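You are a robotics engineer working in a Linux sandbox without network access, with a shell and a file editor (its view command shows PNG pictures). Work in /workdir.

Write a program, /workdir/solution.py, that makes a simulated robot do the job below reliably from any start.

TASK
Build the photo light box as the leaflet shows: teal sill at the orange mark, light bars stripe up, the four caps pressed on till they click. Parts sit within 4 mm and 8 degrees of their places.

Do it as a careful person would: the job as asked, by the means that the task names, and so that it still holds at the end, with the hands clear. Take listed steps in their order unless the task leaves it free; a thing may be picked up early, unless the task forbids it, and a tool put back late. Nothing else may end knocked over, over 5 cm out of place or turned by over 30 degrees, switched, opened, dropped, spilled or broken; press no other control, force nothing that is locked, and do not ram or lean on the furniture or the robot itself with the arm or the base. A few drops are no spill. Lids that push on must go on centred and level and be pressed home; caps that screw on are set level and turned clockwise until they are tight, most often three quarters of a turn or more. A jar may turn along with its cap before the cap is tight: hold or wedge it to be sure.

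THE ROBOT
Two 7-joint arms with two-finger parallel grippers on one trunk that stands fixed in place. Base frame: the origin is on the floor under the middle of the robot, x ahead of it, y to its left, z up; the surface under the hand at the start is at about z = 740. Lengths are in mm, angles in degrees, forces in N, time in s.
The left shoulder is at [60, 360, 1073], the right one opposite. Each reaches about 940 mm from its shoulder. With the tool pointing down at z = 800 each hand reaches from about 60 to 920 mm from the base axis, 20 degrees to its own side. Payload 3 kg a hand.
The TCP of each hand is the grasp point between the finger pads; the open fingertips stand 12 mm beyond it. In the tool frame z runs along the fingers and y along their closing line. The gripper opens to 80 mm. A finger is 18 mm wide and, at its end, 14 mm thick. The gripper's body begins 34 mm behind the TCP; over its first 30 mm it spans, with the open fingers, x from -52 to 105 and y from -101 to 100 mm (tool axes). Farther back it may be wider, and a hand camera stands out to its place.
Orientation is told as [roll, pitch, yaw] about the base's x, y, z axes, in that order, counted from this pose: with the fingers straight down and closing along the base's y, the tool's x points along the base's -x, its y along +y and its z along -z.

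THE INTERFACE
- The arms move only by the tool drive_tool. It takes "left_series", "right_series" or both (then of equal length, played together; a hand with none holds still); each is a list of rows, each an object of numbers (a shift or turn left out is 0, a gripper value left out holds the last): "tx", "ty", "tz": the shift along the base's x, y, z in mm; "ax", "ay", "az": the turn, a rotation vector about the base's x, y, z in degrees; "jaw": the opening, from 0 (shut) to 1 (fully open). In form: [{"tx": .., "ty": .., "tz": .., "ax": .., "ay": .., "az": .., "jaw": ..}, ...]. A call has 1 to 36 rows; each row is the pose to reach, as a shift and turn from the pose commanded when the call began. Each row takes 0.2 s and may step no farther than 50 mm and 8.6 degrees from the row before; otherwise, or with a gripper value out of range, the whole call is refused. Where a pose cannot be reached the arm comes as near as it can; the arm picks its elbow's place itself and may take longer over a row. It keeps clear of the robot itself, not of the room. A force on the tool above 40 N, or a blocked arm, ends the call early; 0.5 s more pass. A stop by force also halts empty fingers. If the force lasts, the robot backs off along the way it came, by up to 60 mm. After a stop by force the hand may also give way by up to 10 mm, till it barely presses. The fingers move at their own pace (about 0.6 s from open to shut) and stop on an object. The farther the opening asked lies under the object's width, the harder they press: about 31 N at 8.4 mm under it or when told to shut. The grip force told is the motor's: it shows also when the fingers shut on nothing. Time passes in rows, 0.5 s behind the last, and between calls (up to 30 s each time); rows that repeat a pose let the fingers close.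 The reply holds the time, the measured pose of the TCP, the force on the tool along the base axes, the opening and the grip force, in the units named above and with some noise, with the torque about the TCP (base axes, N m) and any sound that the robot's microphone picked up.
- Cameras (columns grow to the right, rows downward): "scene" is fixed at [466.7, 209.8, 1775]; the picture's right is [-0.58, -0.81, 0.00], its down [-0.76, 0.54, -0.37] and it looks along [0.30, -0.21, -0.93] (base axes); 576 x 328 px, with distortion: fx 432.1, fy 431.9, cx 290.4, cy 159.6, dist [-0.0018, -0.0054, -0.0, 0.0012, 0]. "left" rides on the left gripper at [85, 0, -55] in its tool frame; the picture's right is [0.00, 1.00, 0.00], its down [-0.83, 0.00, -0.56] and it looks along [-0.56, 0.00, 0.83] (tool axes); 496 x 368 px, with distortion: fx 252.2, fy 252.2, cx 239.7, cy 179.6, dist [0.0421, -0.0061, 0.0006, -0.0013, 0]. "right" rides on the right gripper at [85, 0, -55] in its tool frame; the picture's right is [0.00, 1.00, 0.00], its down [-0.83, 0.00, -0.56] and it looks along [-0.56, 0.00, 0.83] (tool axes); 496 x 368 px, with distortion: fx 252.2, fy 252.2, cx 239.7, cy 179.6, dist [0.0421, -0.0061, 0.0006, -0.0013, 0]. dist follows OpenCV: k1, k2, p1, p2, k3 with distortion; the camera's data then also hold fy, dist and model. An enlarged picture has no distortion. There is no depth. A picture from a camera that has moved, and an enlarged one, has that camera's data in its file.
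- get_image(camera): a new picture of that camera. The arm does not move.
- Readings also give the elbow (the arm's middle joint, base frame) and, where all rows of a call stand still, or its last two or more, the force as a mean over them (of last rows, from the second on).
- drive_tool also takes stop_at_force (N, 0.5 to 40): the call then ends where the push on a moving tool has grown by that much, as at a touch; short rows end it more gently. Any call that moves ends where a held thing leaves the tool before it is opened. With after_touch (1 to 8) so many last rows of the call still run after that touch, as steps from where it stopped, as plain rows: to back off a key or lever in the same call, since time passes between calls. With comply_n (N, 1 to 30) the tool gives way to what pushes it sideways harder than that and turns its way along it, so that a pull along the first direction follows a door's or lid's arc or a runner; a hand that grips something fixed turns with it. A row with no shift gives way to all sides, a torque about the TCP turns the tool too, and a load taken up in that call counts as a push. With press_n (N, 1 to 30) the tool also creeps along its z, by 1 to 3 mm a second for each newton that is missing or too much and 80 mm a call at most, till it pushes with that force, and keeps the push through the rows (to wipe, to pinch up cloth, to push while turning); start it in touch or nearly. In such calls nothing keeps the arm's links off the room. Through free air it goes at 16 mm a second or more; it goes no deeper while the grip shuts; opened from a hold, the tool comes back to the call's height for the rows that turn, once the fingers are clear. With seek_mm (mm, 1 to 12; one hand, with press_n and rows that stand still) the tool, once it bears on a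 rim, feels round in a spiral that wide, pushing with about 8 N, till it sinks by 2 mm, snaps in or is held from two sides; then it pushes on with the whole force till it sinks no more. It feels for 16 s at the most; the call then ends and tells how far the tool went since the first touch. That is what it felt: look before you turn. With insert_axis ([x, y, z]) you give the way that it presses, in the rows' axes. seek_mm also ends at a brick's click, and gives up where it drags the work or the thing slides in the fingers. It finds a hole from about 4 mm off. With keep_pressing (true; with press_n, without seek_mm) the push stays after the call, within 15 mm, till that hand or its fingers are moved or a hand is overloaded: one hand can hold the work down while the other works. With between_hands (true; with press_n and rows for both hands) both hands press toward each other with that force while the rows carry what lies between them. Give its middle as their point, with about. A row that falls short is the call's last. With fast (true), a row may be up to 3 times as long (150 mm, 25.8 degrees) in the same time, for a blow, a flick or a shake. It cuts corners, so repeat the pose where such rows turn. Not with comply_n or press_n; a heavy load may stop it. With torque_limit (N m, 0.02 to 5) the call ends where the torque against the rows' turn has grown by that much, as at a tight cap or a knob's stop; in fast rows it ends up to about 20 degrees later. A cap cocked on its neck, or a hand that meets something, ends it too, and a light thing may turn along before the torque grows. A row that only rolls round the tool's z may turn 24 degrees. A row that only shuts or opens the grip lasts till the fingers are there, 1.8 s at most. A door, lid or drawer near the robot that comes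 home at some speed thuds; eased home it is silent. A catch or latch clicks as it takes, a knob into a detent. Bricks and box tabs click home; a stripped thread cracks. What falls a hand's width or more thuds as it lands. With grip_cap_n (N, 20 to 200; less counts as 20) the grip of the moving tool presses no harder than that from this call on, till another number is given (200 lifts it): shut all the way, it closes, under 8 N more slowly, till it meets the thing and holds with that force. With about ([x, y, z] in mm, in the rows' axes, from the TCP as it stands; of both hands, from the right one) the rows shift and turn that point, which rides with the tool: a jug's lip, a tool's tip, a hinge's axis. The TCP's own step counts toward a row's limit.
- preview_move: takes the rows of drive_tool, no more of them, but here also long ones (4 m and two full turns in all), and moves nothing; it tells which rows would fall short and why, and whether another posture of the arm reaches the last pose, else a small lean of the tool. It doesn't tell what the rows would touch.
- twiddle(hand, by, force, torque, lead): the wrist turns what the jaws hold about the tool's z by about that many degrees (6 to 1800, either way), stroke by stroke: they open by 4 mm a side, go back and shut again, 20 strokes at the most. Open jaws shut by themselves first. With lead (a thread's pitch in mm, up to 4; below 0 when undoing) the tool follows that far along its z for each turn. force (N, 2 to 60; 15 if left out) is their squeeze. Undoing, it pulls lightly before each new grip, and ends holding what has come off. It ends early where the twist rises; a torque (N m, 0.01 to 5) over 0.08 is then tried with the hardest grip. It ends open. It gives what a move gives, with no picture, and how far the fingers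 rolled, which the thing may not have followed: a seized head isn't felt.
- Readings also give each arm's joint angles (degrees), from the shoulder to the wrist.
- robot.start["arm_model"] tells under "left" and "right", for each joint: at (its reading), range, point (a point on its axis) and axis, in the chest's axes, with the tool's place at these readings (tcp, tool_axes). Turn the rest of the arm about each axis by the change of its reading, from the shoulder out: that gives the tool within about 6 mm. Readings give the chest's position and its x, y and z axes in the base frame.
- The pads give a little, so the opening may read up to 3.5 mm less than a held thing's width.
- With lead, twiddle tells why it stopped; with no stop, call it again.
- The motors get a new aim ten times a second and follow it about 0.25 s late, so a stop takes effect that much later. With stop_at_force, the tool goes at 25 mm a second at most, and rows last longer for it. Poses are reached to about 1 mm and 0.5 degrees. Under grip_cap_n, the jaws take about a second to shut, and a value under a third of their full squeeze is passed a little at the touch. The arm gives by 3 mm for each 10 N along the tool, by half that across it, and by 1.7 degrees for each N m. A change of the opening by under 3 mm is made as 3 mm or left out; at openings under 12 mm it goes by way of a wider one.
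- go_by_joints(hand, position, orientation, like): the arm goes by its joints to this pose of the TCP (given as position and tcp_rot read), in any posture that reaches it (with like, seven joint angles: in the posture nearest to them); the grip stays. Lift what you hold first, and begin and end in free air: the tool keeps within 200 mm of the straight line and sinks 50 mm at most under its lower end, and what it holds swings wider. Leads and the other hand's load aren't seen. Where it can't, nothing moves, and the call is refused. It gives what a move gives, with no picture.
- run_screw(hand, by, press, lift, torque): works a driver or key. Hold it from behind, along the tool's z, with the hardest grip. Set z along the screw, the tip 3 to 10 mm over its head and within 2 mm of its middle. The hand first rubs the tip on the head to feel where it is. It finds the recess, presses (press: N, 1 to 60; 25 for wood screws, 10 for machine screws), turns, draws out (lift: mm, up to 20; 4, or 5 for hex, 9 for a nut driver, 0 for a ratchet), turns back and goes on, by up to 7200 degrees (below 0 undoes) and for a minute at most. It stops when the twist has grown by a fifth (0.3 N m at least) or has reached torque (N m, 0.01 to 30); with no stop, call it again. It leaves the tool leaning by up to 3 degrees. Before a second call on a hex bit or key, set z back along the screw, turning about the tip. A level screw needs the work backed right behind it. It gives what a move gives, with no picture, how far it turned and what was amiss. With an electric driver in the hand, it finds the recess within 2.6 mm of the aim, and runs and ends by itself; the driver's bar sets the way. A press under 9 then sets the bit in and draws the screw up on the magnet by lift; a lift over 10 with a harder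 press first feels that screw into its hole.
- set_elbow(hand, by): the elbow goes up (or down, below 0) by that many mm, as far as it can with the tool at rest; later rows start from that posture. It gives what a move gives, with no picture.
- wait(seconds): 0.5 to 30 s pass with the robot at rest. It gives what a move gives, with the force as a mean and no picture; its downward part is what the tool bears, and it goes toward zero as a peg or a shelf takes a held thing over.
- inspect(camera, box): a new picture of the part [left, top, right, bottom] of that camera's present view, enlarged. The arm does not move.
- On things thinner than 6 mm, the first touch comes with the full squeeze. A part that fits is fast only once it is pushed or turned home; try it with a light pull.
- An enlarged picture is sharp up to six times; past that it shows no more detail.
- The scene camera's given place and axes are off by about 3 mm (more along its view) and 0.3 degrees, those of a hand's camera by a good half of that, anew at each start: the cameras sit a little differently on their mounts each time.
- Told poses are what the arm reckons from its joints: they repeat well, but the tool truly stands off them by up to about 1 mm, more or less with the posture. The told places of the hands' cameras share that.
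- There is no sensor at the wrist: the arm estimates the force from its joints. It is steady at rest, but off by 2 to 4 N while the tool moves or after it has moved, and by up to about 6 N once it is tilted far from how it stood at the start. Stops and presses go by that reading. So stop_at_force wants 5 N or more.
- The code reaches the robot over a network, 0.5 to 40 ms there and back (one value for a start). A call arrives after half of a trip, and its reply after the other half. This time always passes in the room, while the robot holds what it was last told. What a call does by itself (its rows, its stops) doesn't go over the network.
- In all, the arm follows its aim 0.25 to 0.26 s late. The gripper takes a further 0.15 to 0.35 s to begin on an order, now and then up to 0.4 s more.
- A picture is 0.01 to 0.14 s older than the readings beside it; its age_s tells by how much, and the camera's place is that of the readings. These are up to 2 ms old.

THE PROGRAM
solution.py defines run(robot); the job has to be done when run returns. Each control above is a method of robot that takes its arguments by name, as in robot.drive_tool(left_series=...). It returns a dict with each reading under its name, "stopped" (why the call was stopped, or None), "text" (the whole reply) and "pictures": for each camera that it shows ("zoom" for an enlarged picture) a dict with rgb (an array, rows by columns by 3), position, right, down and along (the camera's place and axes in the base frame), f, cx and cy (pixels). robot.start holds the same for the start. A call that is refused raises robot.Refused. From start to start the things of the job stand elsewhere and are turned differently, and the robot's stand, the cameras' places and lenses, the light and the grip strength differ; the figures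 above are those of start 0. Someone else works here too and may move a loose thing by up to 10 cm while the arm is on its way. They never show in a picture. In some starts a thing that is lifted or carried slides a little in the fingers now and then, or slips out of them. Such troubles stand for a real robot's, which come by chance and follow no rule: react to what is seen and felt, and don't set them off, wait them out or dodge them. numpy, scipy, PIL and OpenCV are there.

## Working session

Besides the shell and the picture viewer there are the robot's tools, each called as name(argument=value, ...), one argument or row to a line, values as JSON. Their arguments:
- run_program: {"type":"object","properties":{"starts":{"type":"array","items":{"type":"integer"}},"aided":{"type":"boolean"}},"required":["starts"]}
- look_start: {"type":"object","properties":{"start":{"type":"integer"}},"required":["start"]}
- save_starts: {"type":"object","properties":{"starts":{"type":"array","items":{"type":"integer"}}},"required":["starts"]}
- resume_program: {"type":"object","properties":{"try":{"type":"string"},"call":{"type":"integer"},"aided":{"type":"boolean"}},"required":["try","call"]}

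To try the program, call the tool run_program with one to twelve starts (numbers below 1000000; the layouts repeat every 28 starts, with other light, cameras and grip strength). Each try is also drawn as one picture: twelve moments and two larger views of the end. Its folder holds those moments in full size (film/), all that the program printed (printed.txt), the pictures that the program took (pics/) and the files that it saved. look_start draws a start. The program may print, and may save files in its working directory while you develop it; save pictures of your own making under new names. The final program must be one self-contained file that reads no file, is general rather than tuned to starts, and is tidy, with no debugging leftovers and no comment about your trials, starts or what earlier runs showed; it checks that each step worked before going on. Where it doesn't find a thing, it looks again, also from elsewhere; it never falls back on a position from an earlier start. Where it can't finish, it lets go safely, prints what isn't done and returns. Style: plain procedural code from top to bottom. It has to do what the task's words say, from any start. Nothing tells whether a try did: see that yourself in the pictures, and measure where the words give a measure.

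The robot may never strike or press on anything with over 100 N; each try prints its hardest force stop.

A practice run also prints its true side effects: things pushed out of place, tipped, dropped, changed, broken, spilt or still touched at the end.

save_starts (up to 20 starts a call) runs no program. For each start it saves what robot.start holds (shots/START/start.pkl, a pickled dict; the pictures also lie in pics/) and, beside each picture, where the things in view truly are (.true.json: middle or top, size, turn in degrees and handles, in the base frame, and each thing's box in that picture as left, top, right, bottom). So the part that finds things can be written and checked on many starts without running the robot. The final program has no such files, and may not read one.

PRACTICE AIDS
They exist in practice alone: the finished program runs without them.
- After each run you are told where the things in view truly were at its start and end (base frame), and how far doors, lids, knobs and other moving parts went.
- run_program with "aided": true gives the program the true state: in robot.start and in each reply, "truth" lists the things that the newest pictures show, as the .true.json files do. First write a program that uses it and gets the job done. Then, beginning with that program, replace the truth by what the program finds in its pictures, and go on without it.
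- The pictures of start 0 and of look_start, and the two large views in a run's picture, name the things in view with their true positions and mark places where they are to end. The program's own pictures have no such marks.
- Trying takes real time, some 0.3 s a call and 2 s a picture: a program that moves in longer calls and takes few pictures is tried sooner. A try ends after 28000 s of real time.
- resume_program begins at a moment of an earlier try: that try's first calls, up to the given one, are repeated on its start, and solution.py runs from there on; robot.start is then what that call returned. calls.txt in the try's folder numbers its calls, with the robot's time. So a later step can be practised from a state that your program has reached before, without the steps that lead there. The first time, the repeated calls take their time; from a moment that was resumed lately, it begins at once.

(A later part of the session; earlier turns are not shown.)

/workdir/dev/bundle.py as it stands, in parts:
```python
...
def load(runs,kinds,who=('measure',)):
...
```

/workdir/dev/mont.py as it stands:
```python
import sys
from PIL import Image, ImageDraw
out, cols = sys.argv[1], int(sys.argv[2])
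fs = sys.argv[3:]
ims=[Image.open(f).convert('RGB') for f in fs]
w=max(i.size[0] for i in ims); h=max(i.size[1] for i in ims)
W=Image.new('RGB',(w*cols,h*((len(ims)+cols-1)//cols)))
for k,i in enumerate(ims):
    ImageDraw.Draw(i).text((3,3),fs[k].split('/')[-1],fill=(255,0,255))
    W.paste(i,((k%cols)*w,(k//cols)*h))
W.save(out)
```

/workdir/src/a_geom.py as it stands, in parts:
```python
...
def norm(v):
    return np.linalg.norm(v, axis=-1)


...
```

```bash
cd /workdir && cat runs/012_start0/printed.txt | cut -c1-200 | head -150; ls runs/012_start0 | head -20
```

```text
  fit1 sightings sup 0.96 at [664.6  277.87 757.2 ] d [ 0.17 -0.2   1.2 ] [0.   0.   0.09]
  fit2 sightings sup 0.93 at [612.66 279.48 757.43] d [ 0.34 -0.16  1.43] [0.   0.   0.24]
  fit3 find_tray sup 0.48 at [664.08 275.53 748.  ] d [-0.45 -2.36  0.  ] [-0.   -0.    0.89]
  fit4 find_tray sup 0.66 at [612.6  277.87 748.  ] d [ 0.02 -1.67  0.  ] [-0.   -0.    0.03]
  fit5 find_tray sup 0.66 at [612.6  277.87 748.  ] d [-0.01 -1.61  0.  ] [-0.   -0.    0.03]
  fit6 find_tray sup 0.58 at [564.31 279.36 748.  ] d [ 3.68 -1.66  0.  ] [-0.   -0.    0.02]
  fit7 sightings sup 0.92 at [705.47 -36.2  740.63] d [ 2.31 -1.79  0.63] [-0.   0.   0.2]
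  fit8 sightings sup 0.45 at [518.37  -2.84 740.06] d [ 1.55 -5.1   0.06] [0.  0.  0.1]
  fit9 sightings sup 0.72 at [ 646.48 -309.48  753.66] d [ 0.81 -1.1  -2.34] [-0.   -0.    0.02]
  fit10 sightings sup 0.70 at [ 594.62 -309.53  753.54] d [ 1.06 -0.79 -2.46] [ 0.   -0.   -0.15]
  fit11 find_tray sup 0.44 at [ 649.12 -309.66  748.  ] d [ 2.63 -0.18 -0.  ] [0.   0.   0.68]
  fit12 find_tray sup 0.74 at [ 594.06 -308.88  748.  ] d [-0.43  0.69 -0.  ] [0.   0.   0.11]
  fit13 find_tray sup 0.73 at [ 594.06 -308.88  748.  ] d [-0.56  0.65 -0.  ] [0.   0.   0.14]
  fit14 find_tray sup 0.49 at [ 542.74 -308.95  748.  ] d [ 0.12  0.64 -0.  ] [ 0.    0.   -0.03]
  fit15 sightings sup 0.82 at [738.74 144.35 749.22] d [ 0.92 -0.88  1.22] [ 0.  0. -0.]
  fit16 sightings sup 0.33 at [737.27 143.12 747.42] d [ 0.65 -2.    1.79] [-7.79  3.11 -0.  ]
  fit17 sightings sup 0.49 at [738.54 142.99 748.34] d [ 1.68 -1.51  2.84] [-7.83 -3.8  -0.  ]
  fit18 sightings sup 0.43 at [739.7  142.01 747.29] d [ 2.45 -1.76  1.61] [-1.23 -4.49 -0.  ]
  fit19 sightings sup 0.44 at [740.2  142.74 748.79] d [1.92 0.21 2.85] [ 1.96 -3.2  -0.  ]
  fit20 sightings sup 0.48 at [740.67 143.33 749.01] d [1.61 0.65 2.8 ] [ 3.67  3.59 -0.  ]
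  fit21 sightings sup 0.45 at [741.09 144.04 747.33] d [-0.66 -0.15  1.14] [ 1.98  5.71 -0.  ]
  fit22 sightings sup 0.39 at [740.15 145.23 748.44] d [ 0.06 -1.01  2.33] [-2.92  8.29 -0.  ]
  fit23 sightings sup 0.50 at [738.33 144.75 749.39] d [ 1.02 -1.1   3.47] [-7.15  8.38 -0.  ]
  fit24 sightings sup 0.78 at [ 770.06 -232.94  747.89] d [-0.05  0.62 -0.11] [ 0. -0. -0.]
  fit25 sightings sup 0.81 at [ 702.66 -309.56  747.52] d [ 1.04  0.69 -0.48] [ 0. -0.  0.]
  fit26 sightings sup 0.87 at [ 682.75 -255.95  747.4 ] d [ 1.36  1.18 -0.6 ] [0. 0. 0.]
  fit27 sightings sup 0.83 at [ 686.   -411.11  747.34] d [-1.91 -0.85 -0.66] [-0.  0.  0.]
  fit28 sightings sup 0.77 at [ 811.28 -354.33  745.32] d [ 0.19 -3.04 -2.68] [ 0.   -0.    0.08]
  fit29 sightings sup 0.79 at [ 811.37 -354.34  745.4 ] d [ 0.16 -3.2  -0.43] [-2.71 -0.12  0.11]
  fit30 sightings sup 0.79 at [ 811.38 -354.34  745.36] d [ 0.19 -3.19 -0.51] [-1.88 -2.17  0.08]
  fit31 sightings sup 0.78 at [ 811.31 -354.33  745.33] d [ 0.21 -3.08 -0.66] [ 0.1  -3.02  0.08]
  fit32 sightings sup 0.74 at [ 810.59 -354.31  745.41] d [ 0.22 -2.23 -0.66] [ 1.44 -2.14  0.06]
  fit33 sightings sup 0.70 at [ 812.61 -354.37  745.59] d [ 0.11 -4.03 -0.63] [ 0.76 -0.23  0.26]
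  fit34 sightings sup 0.65 at [ 812.15 -354.34  745.52] d [ 0.04 -3.61 -0.62] [ 0.09  1.29 -0.01]
  fit35 sightings sup 0.78 at [ 811.21 -354.35  745.48] d [ 0.09 -2.98 -0.52] [0.1  2.68 0.15]
  fit36 sightings sup 0.79 at [ 811.28 -354.35  745.46] d [ 0.12 -3.08 -0.43] [-1.9   1.88  0.14]
[('base', array([705., -36., 741.])), ('plinth', array([739., 144., 749.])), ('cap', array([ 683., -256.,  747.])), ('cap', array([ 686., -411.,  747.])), ('cap', array([ 703., -310.,  748.])), ('cap'
  fit37 calibrate sup 0.92 at [711.42 -36.53 741.79] d [5.94 0.48 1.16] [-0.04  0.29 -0.06]
  fit38 calibrate sup 0.94 at [709.98 -33.21 741.9 ] d [4.05 3.58 1.27] [-0.01  0.13 -0.06]
  fit39 calibrate sup 0.90 at [705.88 -34.49 741.74] d [0.17 1.75 1.11] [ 0.    0.19 -0.01]
  fit40 calibrate sup 0.89 at [673.68 -16.87 997.05] d [ 1.76 -0.23 -1.56] [-0.06  0.28  0.04]
CAL [ 0.26  0.22  2.53 -0.26 -0.04 -0.06]
  fit41 calibrate sup 0.91 at [709.04 -37.68 737.8 ] d [ 0.69 -1.64 -2.7 ] [-0.14  0.11  0.02]
  fit42 calibrate sup 0.91 at [708.14 -36.91 737.59] d [-0.31 -1.   -2.91] [-0.23  0.24  0.04]
  fit43 calibrate sup 0.86 at [708.69 -36.21 737.45] d [ 0.14 -0.23 -3.05] [0.02 0.   0.  ]
  fit44 calibrate sup 0.85 at [678.34 -50.35 992.35] d [-1.35  0.37  3.15] [-0.09  0.2   0.06]
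CAL [-0.38  0.2  -3.11 -0.28 -0.04 -0.1 ]
base [708.96 -36.88 741.07] -7.7662523338123
  fit45 measure sup 0.76 at [708.8  -37.04 740.89] d [-0.09 -0.16 -0.18] [-0.03  0.06  0.06]
  fit46 measure sup 0.89 at [667.51 -18.4  741.03] d [ 0.78  0.15 -0.04] [-0.   -0.02  0.51]
base [667.51 -18.4  741.07] -7.194694482183423
== checkpoint base call 64 t 85.8
PLAN plinth left 1.2 10 [ 0.    0.   16.52] 0 0
  fit47 measure sup 0.86 at [742.74 144.39 748.57] d [-3.92  1.35 -0.65] [-0.01 -0.56  0.  ]
  fit48 measure sup 0.77 at [743.51 144.48 748.81] d [-0.71  0.18  0.25] [ 0.02  0.17 -0.  ]
  fit49 measure_in_hand sup 0.79 at [742.99 144.85 778.56] d [ 0.53 -0.01  0.08] [0.11 0.49 0.01]
  fit50 measure_in_hand sup 0.80 at [743.15 144.92 778.69] d [ 0.68 -0.02 -0.02] [0.13 0.64 0.01]
  fit51 measure sup 0.93 at [666.94 -17.19 741.02] d [-0.69  1.11 -0.04] [0.03 0.03 0.1 ]
  fit52 measure_in_hand sup 0.89 at [667.43 -17.15 810.37] d [ 0.08 -0.03 -0.09] [0.07 0.06 0.01]
  fit53 measure_in_hand sup 0.89 at [667.4  -17.13 810.4 ] d [ 0.11 -0.03 -0.11] [0.07 0.08 0.  ]
   aligned [-0.35  0.35 16.2 ] [ 0.02 -0.21  0.18]
   lowered [-0.17  0.39 -0.1 ] [-0.5, 0.1, 6.0]
  fit54 measure sup 0.80 at [666.91 -16.92 772.75] d [-0.26  0.21 -0.32] [-0.05 -0.26 -0.  ]
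== checkpoint plinth call 95 t 137.3
PLAN post left 0.2 0 [  0.   0. 125.] 0 0
  fit55 measure sup 0.83 at [800.64 127.06 748.8 ] d [ 2.64  1.26 -0.27] [-0.03 -0.03 -0.04]
  fit56 measure sup 0.82 at [800.48 127.15 748.78] d [-0.16  0.08 -0.01] [-0.   -0.   -0.02]
  fit57 measure_in_hand sup 0.83 at [801.51 127.11 778.3 ] d [ 0.11 -0.01  0.2 ] [ 0.03  0.31 -0.  ]
  fit58 measure_in_hand sup 0.83 at [801.67 127.08 777.82] d [-0.54 -0.02  0.68] [0.04 0.53 0.  ]
  fit59 measure sup 0.74 at [666.79 -17.87 741.05] d [-0.06 -0.68 -0.01] [-0.01  0.02  0.02]
  fit60 measure_in_hand sup 0.74 at [750.96  47.21 798.39] d [-0.09 -0.03  0.01] [ 0.01  0.01 -0.01]
  fit61 measure_in_hand sup 0.78 at [751.4   47.01 797.19] d [-2.42 -0.1   1.25] [ 0.04  0.87 -0.03]
   aligned [ 0.38  0.01 29.92] [-0.14  0.19  0.09]
   lowered [-0.36  0.37 -0.48] [-1.6, -0.7, 5.3]
  fit62 measure sup 0.87 at [750.8   47.13 746.05] d [ 1.1   0.1  -1.02] [-0.11  0.34  0.27]
== checkpoint post call 118 t 167.7
PLAN post right 0.1 0 [  0.   0. 125.] 0 0
  fit63 measure sup 0.80 at [ 783.48 -198.63  748.95] d [-0.18 -2.42 -0.12] [-0.02 -0.01  0.09]
  fit64 measure sup 0.76 at [ 783.34 -198.26  748.95] d [-0.14  0.38 -0.  ] [-0.   -0.   -0.08]
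  fit65 measure_in_hand sup 0.78 at [ 783.93 -198.07  779.46] d [ 0.03 -0.06 -0.01] [-0.22  0.06  0.08]
  fit66 measure_in_hand sup 0.82 at [ 783.98 -197.99  779.06] d [-1.2  -0.07  0.4 ] [-0.26  0.61  0.11]
  fit67 measure sup 0.83 at [666.79 -17.78 741.06] d [ 0.01  0.08 -0.01] [ 0.01  0.02 -0.01]
  fit68 measure_in_hand sup 0.81 at [ 732.27 -101.44  798.17] d [-0.28 -0.08 -0.21] [-0.03  0.21  0.05]
  fit69 measure_in_hand sup 0.85 at [ 732.63 -101.49  797.2 ] d [-1.75 -0.07  0.78] [-0.03  0.72  0.06]
   aligned [ 0.09  0.36 29.71] [-0.04 -0.23  0.06]
   lowered [ 0.02 -0.2   0.01] [-1.0, 0.0, 4.8]
  fit70 measure sup 0.86 at [ 732.07 -102.06  747.07] d [ 0.12 -0.48  0.  ] [-0.04 -0.03  0.24]
== checkpoint post call 143 t 202.3
PLAN post right 0.5 -10 [  0.   0. 125.] 0 0
  fit71 measure sup 0.81 at [ 853.33 -198.43  748.8 ] d [-0.45 -2.45 -0.26] [-0.03 -0.06 -0.61]
  fit72 measure sup 0.79 at [ 854.32 -198.36  748.82] d [0.99 0.09 0.02] [-0.   -0.    0.03]
  fit73 measure_in_hand sup 0.78 at [ 853.77 -198.44  778.52] d [-0.14 -0.14 -0.2 ] [-0.39  0.33  0.07]
  fit74 measure_in_hand sup 0.79 at [ 853.91 -198.42  778.14] d [-1.05 -0.16  0.36] [-0.41  0.73  0.09]
  fit75 measure sup 0.84 at [667.82 -18.59 741.06] d [ 1.11 -0.65 -0.01] [-0.02 -0.01 -0.31]
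  fit76 measure_in_hand sup 0.90 at [603.37  65.96 797.54] d [-0.04 -0.15  0.  ] [-0.   -0.06 -0.06]
  fit77 measure_in_hand sup 0.90 at [603.37  66.   797.45] d [-0.22 -0.15  0.12] [-0.01  0.02 -0.06]
   aligned [-0.12 -0.01 30.26] [ 0.09 -0.19  0.1 ]
   lowered [-0.72 -0.11 -0.04] [-1.5, -0.2, 6.5]
  fit78 measure sup 0.79 at [602.88  65.75 745.61] d [ 0.92  0.01 -1.46] [0.12 0.3  0.64]
== checkpoint post call 163 t 232.9
PLAN post left 1.3 -20 [  0.   0. 125.] 0 0
  fit79 measure sup 0.89 at [870.45 124.67 748.49] d [ 2.37  1.2  -0.57] [-0.09 -0.08 -0.38]
  fit80 measure sup 0.80 at [871.88 124.78 748.52] d [1.43 0.15 0.03] [ 0.  0. -0.]
  fit81 measure_in_hand sup 0.82 at [870.5  124.63 778.39] d [-0.02 -0.06  0.02] [ 0.27  0.27 -0.09]
  fit82 measure_in_hand sup 0.79 at [870.   124.61 778.99] d [-2.42 -0.11  0.3 ] [ 0.27  1.58 -0.07]
  fit83 measure sup 0.76 at [666.63 -16.6  741.06] d [-1.45  1.81 -0.01] [ 0.01 -0.01  0.31]
  fit84 measure_in_hand sup 0.80 at [583.55 -82.77 797.41] d [-0.16  0.02  0.04] [-0.01  0.02  0.03]
  fit85 measure_in_hand sup 0.80 at [583.54 -82.81 796.9 ] d [-6.28  0.04  3.05] [-0.    3.14 -0.01]
   aligned [ 0.21  0.43 30.23] [-0.26  0.01  0.06]
   lowered [-0.12 -0.   -0.77] [-1.5, 0.2, 6.7]
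  fit86 measure sup 0.82 at [582.96 -82.1  746.02] d [ 0.4  -0.02 -1.04] [-0.14  0.16  0.06]
== checkpoint post call 188 t 273.2
PLAN backdrop left 4.4 -10 [-15.   0.  95.] 8 0
  fit87 measure sup 0.48 at [877.33 293.52 748.93] d [-2.98  3.71 -0.14] [ 0.79 -0.11 -0.16]
  fit88 measure sup 0.44 at [877.51 294.66 748.93] d [-1.15  0.14 -0.  ] [ 0.08 -0.    0.06]
  fit89 measure_in_hand sup 0.90 at [888.97 292.08 779.85] d [ 0.2  -0.07  0.2 ] [ 0.39 -0.1  -0.07]
Traceback (most recent call last):
  File "solution.py", line 1324, in run
    fetch(plan)
    ~~~~~^^^^^^
  File "solution.py", line 1093, in fetch
    measure_in_hand(hand)
    ~~~~~~~~~~~~~~~^^^^^^
  File "solution.py", line 1031, in measure_in_hand
    at, support, _ = fit(views, kind.outline, T @ part.in_hand, snug, fingers, snug, pivot)
                     ~~~^^^^^^^^^^^^^^^^^^^^^^^^^^^^^^^^^^^^^^^^^^^^^^^^^^^^^^^^^^^^^^^^^^^
  File "solution.py", line 1287, in fit
    cv2.imwrite(f'fit{DEV.n:03d}.jpg',np.hstack(ims)[...,::-1])
                                      ~~~~~~~~~^^^^^
ValueError: all the input array dimensions except for the concatenation axis must match exactly, but along dimension 0, the array at index 0 has size 368 and the array at index 1 has size 369
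calls.txt
film
film.png
fit001.jpg
fit001.pkl
fit002.jpg
fit002.pkl
fit003.jpg
fit003.pkl
fit004.jpg
fit004.pkl
fit005.jpg
fit005.pkl
fit006.jpg
fit006.pkl
fit007.jpg
fit007.pkl
fit008.jpg
fit008.pkl
fit009.jpg
```

View /workdir/start0/pics/000_scene.png

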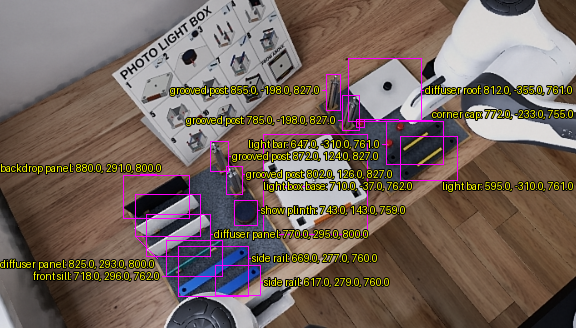

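```bash
cd /workdir && ls; ls *.png *.jpg 2>/dev/null; ls runs; ls runs/002_start0 runs/002_start0/pics | head -60; ls /tmp/*.png /tmp/*.jpg 2>/dev/null
```

```text
dev
m.png
m0.png
m1.png
m2.png
pics
runs
shots
solution.py
src
start0
m.png
m0.png
m1.png
m2.png
002_start0
003_start0
004_start0
005_start0
006_start7
007_start7
008_start7
009_start7
010_start7
011_start7
012_start0
012_start1
012_start2
012_start9
runs/002_start0:
calls.txt
film
film.png
pics
printed.txt
solution.py

runs/002_start0/pics:
000_left.json
000_left.png
000_right.json
000_right.png
000_scene.json
000_scene.png
001_zoom.json
001_zoom.png
002_zoom.json
002_zoom.png
003_zoom.json
003_zoom.png
004_zoom.json
004_zoom.png
005_zoom.json
005_zoom.png
006_zoom.json
006_zoom.png
007_zoom.json
007_zoom.png
008_zoom.json
008_zoom.png
```

```bash
cd /workdir && python3 dev/mont.py /tmp/m.jpg 3 runs/012_start0/fit087.jpg runs/012_start0/fit088.jpg runs/012_start0/fit089.jpg; grep -h -A6 "PLAN backdrop" runs/012_start*/printed.txt | cut -c1-160; tail -4 runs/012_start0/truth.txt | cut -c1-1500
```

```text
PLAN backdrop left 4.4 -10 [-15.   0.  95.] 8 0
  fit87 measure sup 0.48 at [877.33 293.52 748.93] d [-2.98  3.71 -0.14] [ 0.79 -0.11 -0.16]
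  fit88 measure sup 0.44 at [877.51 294.66 748.93] d [-1.15  0.14 -0.  ] [ 0.08 -0.    0.06]
  fit89 measure_in_hand sup 0.90 at [888.97 292.08 779.85] d [ 0.2  -0.07  0.2 ] [ 0.39 -0.1  -0.07]
Traceback (most recent call last):
--
PLAN backdrop left 1.5 0 [ 0.  0. 95.] 4 0
  fit88 measure sup 0.80 at [855.16 258.01 748.93] d [-0.13  7.18  0.03] [ 3.74 -0.24  0.01]
  fit89 measure sup 0.61 at [854.5  258.03 748.88] d [ 0.06 -0.66 -0.01] [-0.29 -0.01  0.06]
  fit90 measure_in_hand sup 0.87 at [860.56 257.08 779.71] d [ 0.01 -0.08  0.06] [ 0.26  0.27 -0.14]
Traceback (most recent call last):
--
PLAN backdrop left 2.2 -10 [-15.   0.  95.] 4 0
  fit100 measure sup 0.62 at [861.39 248.36 749.57] d [-4.5   5.37 -0.09] [2.28 0.13 0.27]
  fit101 measure sup 0.64 at [861.37 249.58 749.57] d [-1.22  0.08 -0.01] [ 1.   -0.   -0.13]
  fit102 measure_in_hand sup 0.76 at [866.93 250.25 779.06] d [0.13 0.08 0.24] [ 0.35  1.   -0.13]
Traceback (most recent call last):
--
PLAN backdrop left 4.0 -10 [ 0.  0. 95.] 8 0
  fit97 measure sup 0.88 at [877.14 240.76 748.19] d [-1.49  4.83 -0.18] [ 3.26  0.03 -0.06]
  fit98 measure sup 0.62 at [876.72 241.38 748.17] d [-0.64 -0.39  0.  ] [-0.02 -0.01 -0.02]
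  fit99 measure_in_hand sup 0.91 at [890.45 241.54 779.78] d [0.45 0.03 0.22] [-0.33  0.07 -0.07]
Traceback (most recent call last):
191 fit87 tNone held None: light box base [668.0, -18.0, 762.0] -97.0 0; show plinth [668.0, -18.0, 783.0] -75.0 0; grooved post [585.0, -83.0, 825.0] -97.0 0; grooved post [603.0, 66.0, 825.0] -7.0 0; grooved post [752.0, 47.0, 825.0] -97.0 0; grooved post [733.0, -102.0, 825.0] -97.0 0; backdrop panel [880.0, 291.0, 800.0] -92.0 3; diffuser panel [825.0, 293.0, 800.0] -92.0 3; diffuser panel [770.0, 295.0, 800.0] -92.0 3; front sill [718.0, 296.0, 762.0] -92.0 0; side rail [669.0, 277.0, 760.0] -92.0 0; light bar [647.0, -310.0, 761.0] -90.0 0; side rail [617.0, 279.0, 760.0] -92.0 0; light bar [595.0, -310.0, 761.0] -90.0 0; diffuser roof [812.0, -355.0, 761.0] -90.0 0; corner cap [772.0, -233.0, 755.0] -12.0 0
196 fit88 tNone held None: light box base [668.0, -18.0, 762.0] -97.0 0; show plinth [668.0, -18.0, 783.0] -75.0 0; grooved post [585.0, -83.0, 825.0] -97.0 0; grooved post [603.0, 66.0, 825.0] -7.0 0; grooved post [752.0, 47.0, 825.0] -97.0 0; grooved post [733.0, -102.0, 825.0] -97.0 0; backdrop panel [880.0, 291.0, 800.0] -92.0 3; diffuser panel [825.0, 293.0, 800.0] -92.0 3; diffuser panel [770.0, 295.0, 800.0] -92.0 3; front sill [718.0, 296.0, 762.0] -92.0 0; side rail [669.0, 277.0, 760.0] -92.0 0; light bar [647.0, -310.0, 761.0] -90.0 0; side rail [617.0, 279.0, 760.0] -92.0 0; light bar [595.0, -310.0, 761.0] -90.0 0; diffuser roof [812.0, -355.0, 761.0] -90.0 0; corner cap [772.0, -233.0, 755.0] -12.0 0
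199 fit89 tNone held backdrop: light box base [668.0, -18.0, 762.0] -97.0 0; show plinth [668.0, -18.0, 783.0] -75.0 0; grooved post [585.0, -83.0, 825.0] -97.0 0; grooved post [603.0, 66.0, 825.0] -7.0 0; grooved post [752.0, 47.0, 825.0] -97.0 0; grooved post [733.0, -102.0, 825.0] -97.0 0; backdrop panel [882.0, 291.0, 831.0] -92.0 9; diffuser panel [825.0, 293.0, 800.0] -92.0 3; diffuser panel [770.0, 295.0, 800.0] -92.0 3; front sill [718.0, 296.0, 762.0] -92.0 0; side rail [669.0, 277.0, 760.0] -92.0 0; light bar [647.0, -310.0, 761.0] -90.0 0; side rail [617.0, 279.0, 760.0] -92.0 0; light bar [595.0, -310.0, 761.0] -90.0 0; diffuser roof [812.0, -355.0, 761.0] -90.0 0; corner cap [772.0, -233.0, 755.0] -12.0 0
200 fit89 tNone held backdrop: light box base [668.0, -18.0, 762.0] -97.0 0; show plinth [668.0, -18.0, 783.0] -75.0 0; grooved post [585.0, -83.0, 825.0] -97.0 0; grooved post [603.0, 66.0, 825.0] -7.0 0; grooved post [752.0, 47.0, 825.0] -97.0 0; grooved post [733.0, -102.0, 825.0] -97.0 0; backdrop panel [882.0, 291.0, 831.0] -92.0 9; diffuser panel [825.0, 293.0, 800.0] -92.0 3; diffuser panel [770.0, 295.0, 800.0] -92.0 3; front sill [718.0, 296.0, 762.0] -92.0 0; side rail [669.0, 277.0, 760.0] -92.0 0; light bar [647.0, -310.0, 761.0] -90.0 0; side rail [617.0, 279.0, 760.0] -92.0 0; light bar [595.0, -310.0, 761.0] -90.0 0; diffuser roof [812.0, -355.0, 761.0] -90.0 0; corner cap [772.0, -233.0, 755.0] -12.0 0Traceback (most recent call last):
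  File "/workdir/dev/mont.py", line 5, in <module>
    ims=[Image.open(f).convert('RGB') for f in fs]
         ~~~~~~~~~~^^^
    fp = builtins.open(filename, "rb")
FileNotFoundError: [Errno 2] No such file or directory: 'runs/012_start0/fit089.jpg'
```

```bash
cd /workdir && python3 dev/mont.py /tmp/m.jpg 3 runs/012_start0/fit087.jpg runs/012_start0/fit088.jpg runs/012_start1/fit088.jpg runs/012_start2/fit100.jpg runs/012_start9/fit097.jpg runs/012_start9/fit098.jpg;  python3 dev/mont.py /tmp/l.jpg 4 runs/002_start0/pics/00[1-8]_zoom.png
```

```text
(no output)
```

View /tmp/m.jpg

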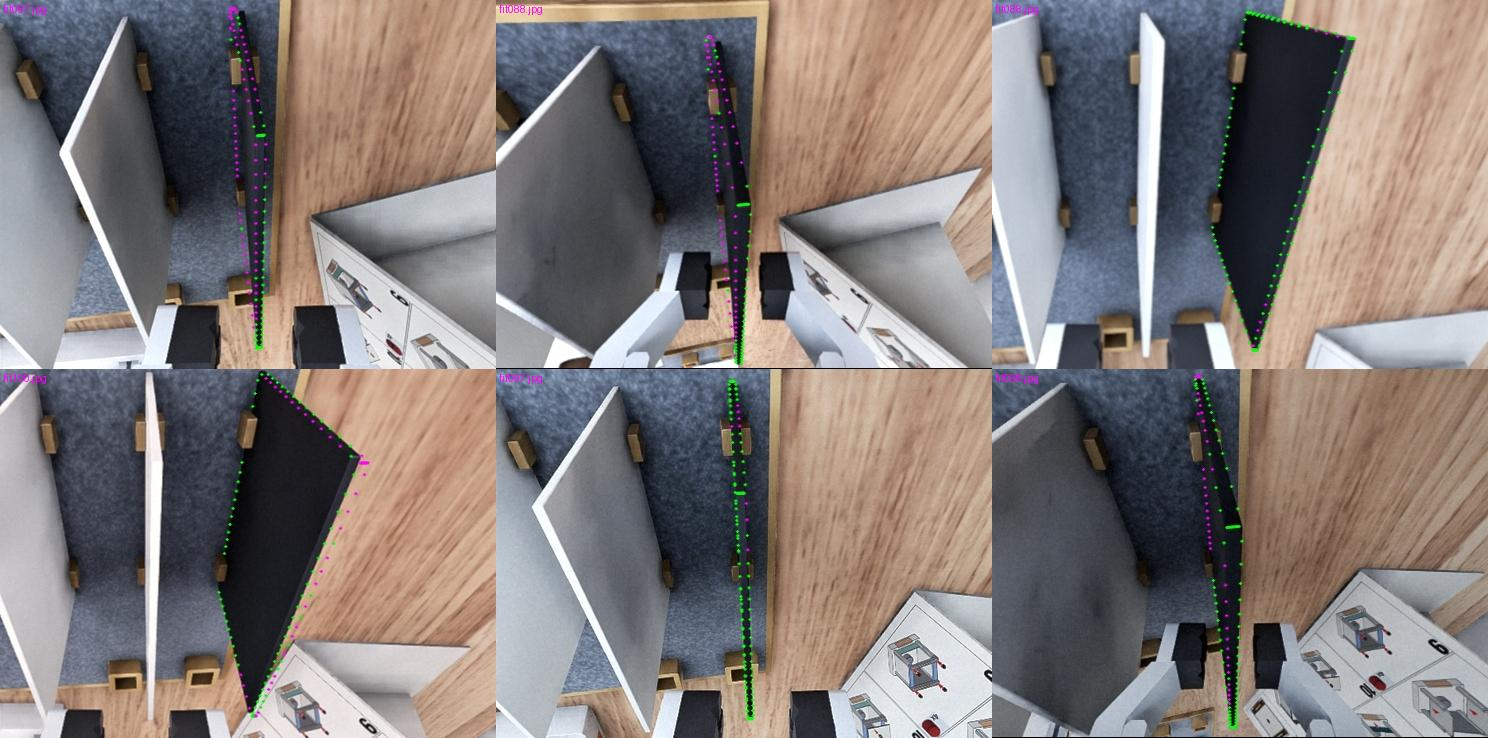

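View /tmp/l.jpg

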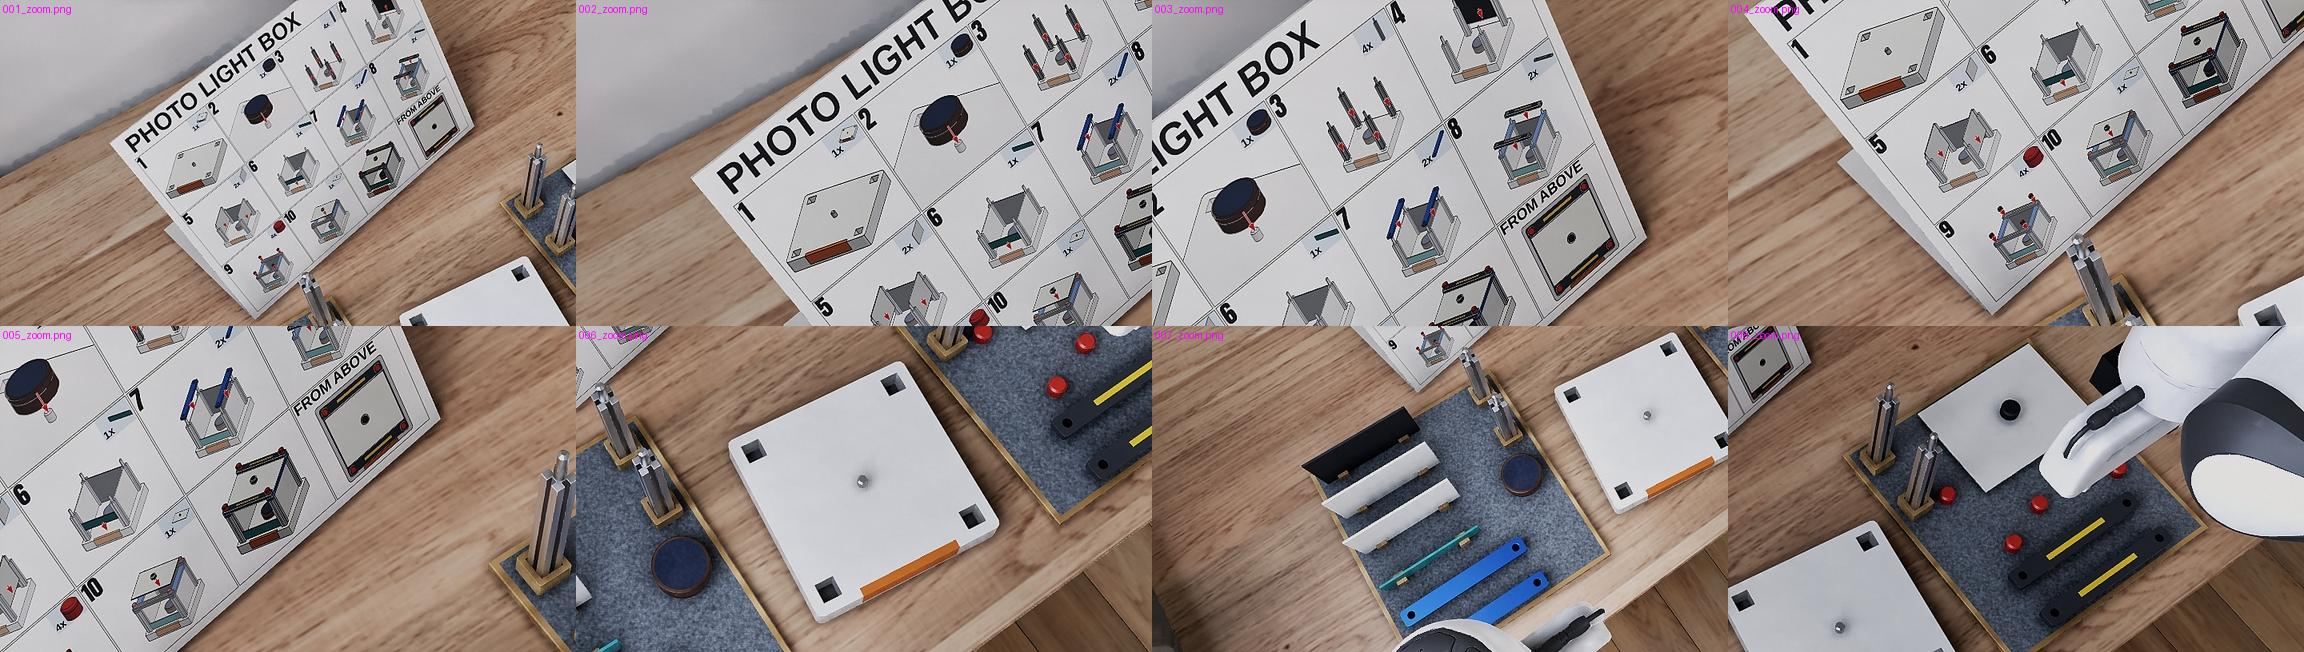

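```bash
cd /workdir && python3 - <<'E'
import json,glob,pickle,numpy as np
for k in range(20):
    st=pickle.load(open(f'shots/{k}/start.pkl','rb'))
    f=glob.glob(f'shots/{k}/pics/*scene.true.json')[0]
    t=json.load(open(f)); t=t['things'] if isinstance(t,dict) else t
    b=[x for x in t if 'base' in x['name']]
    if not b: print(k,'nobase'); continue
    c=np.array(b[0]['centre'])
    sh={h:np.add(st['chest position'],st['arm_model'][h]['point'][0]) for h in('left','right')}
    print(k,c,[int(np.linalg.norm((c-sh[h])[:2])) for h in sh])
E
cat runs/011_start7/printed.txt | tail -12 | cut -c1-200
```

```text
0 [710. -37. 762.] [761, 725]
1 [746. -94. 762.] [822, 735]
2 [696. -91. 762.] [779, 690]
3 [700. -91. 762.] [783, 694]
4 [709. -96. 762.] [793, 700]
5 [649. 391. 762.] [589, 954]
6 [745. -36. 762.] [791, 757]
7 [764. -91. 762.] [836, 753]
8 [757. -50. 762.] [808, 762]
9 [758. -90. 762.] [830, 748]
10 [690.  20. 762.] [715, 735]
11 [ 753. -151.  762.] [861, 723]
12 [749.  10. 762.] [772, 782]
13 [689. -89. 762.] [773, 684]
14 [717. -42. 762.] [770, 729]
15 [714. -84. 762.] [790, 709]
16 [ 744. -142.  762.] [848, 717]
17 [672. -95. 762.] [762, 666]
18 [740.   8. 762.] [765, 773]
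19 [707. -42. 762.] [761, 720]
   width 21.1
  fit35 measure_in_hand sup 0.75 at [ 808.83 -419.    798.52] d [0.46 0.22 0.17] [0.1  0.55 0.04] doubt [0.09 0.14 0.09 0.09 0.14 0.1 ]
  fit36 measure_in_hand sup 0.75 at [ 808.81 -419.    798.52] d [0.48 0.23 0.17] [0.1  0.57 0.04] doubt [0.1  0.16 0.1  0.1  0.16 0.1 ]
  fit37 measure_in_hand sup 0.68 at [642.45 -52.12 939.07] d [-0.03  0.03  0.03] [0.01 0.05 0.01] doubt [0.1  0.16 0.1  0.1  0.15 0.11]
  fit38 measure_in_hand sup 0.68 at [642.46 -52.1  939.08] d [-0.04  0.05  0.02] [0.02 0.06 0.01] doubt [0.11 0.18 0.11 0.11 0.17 0.11]
   aligned [[-84.22  -0.17  18.83]
 [ 83.78   0.3   18.33]] [0.12 0.17 0.16]
  STOP 611 stopped in row 11 (right hand): the force on the tool changed by as much as was asked; the commanded pose now lies on the row's line, as far along as the tool got
   lowered stopped in row 11 (right hand): the force on the tool changed by as much as was asked; the commanded pose now lies on the row's line, as far along as the tool got [[-85.26   0.27   7.96]
 [ 82.74   0.74   7.61]] [0.0, 0.2, -1.0]
  fit39 measure sup 0.92 at [642.79 -52.85 881.66] d [0.11 0.72 2.02] [ 0.11  0.23 -0.08] doubt [0.07 0.09 0.15 0.16 0.14 0.1 ]
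== checkpoint roof call 616 t 839.0
```

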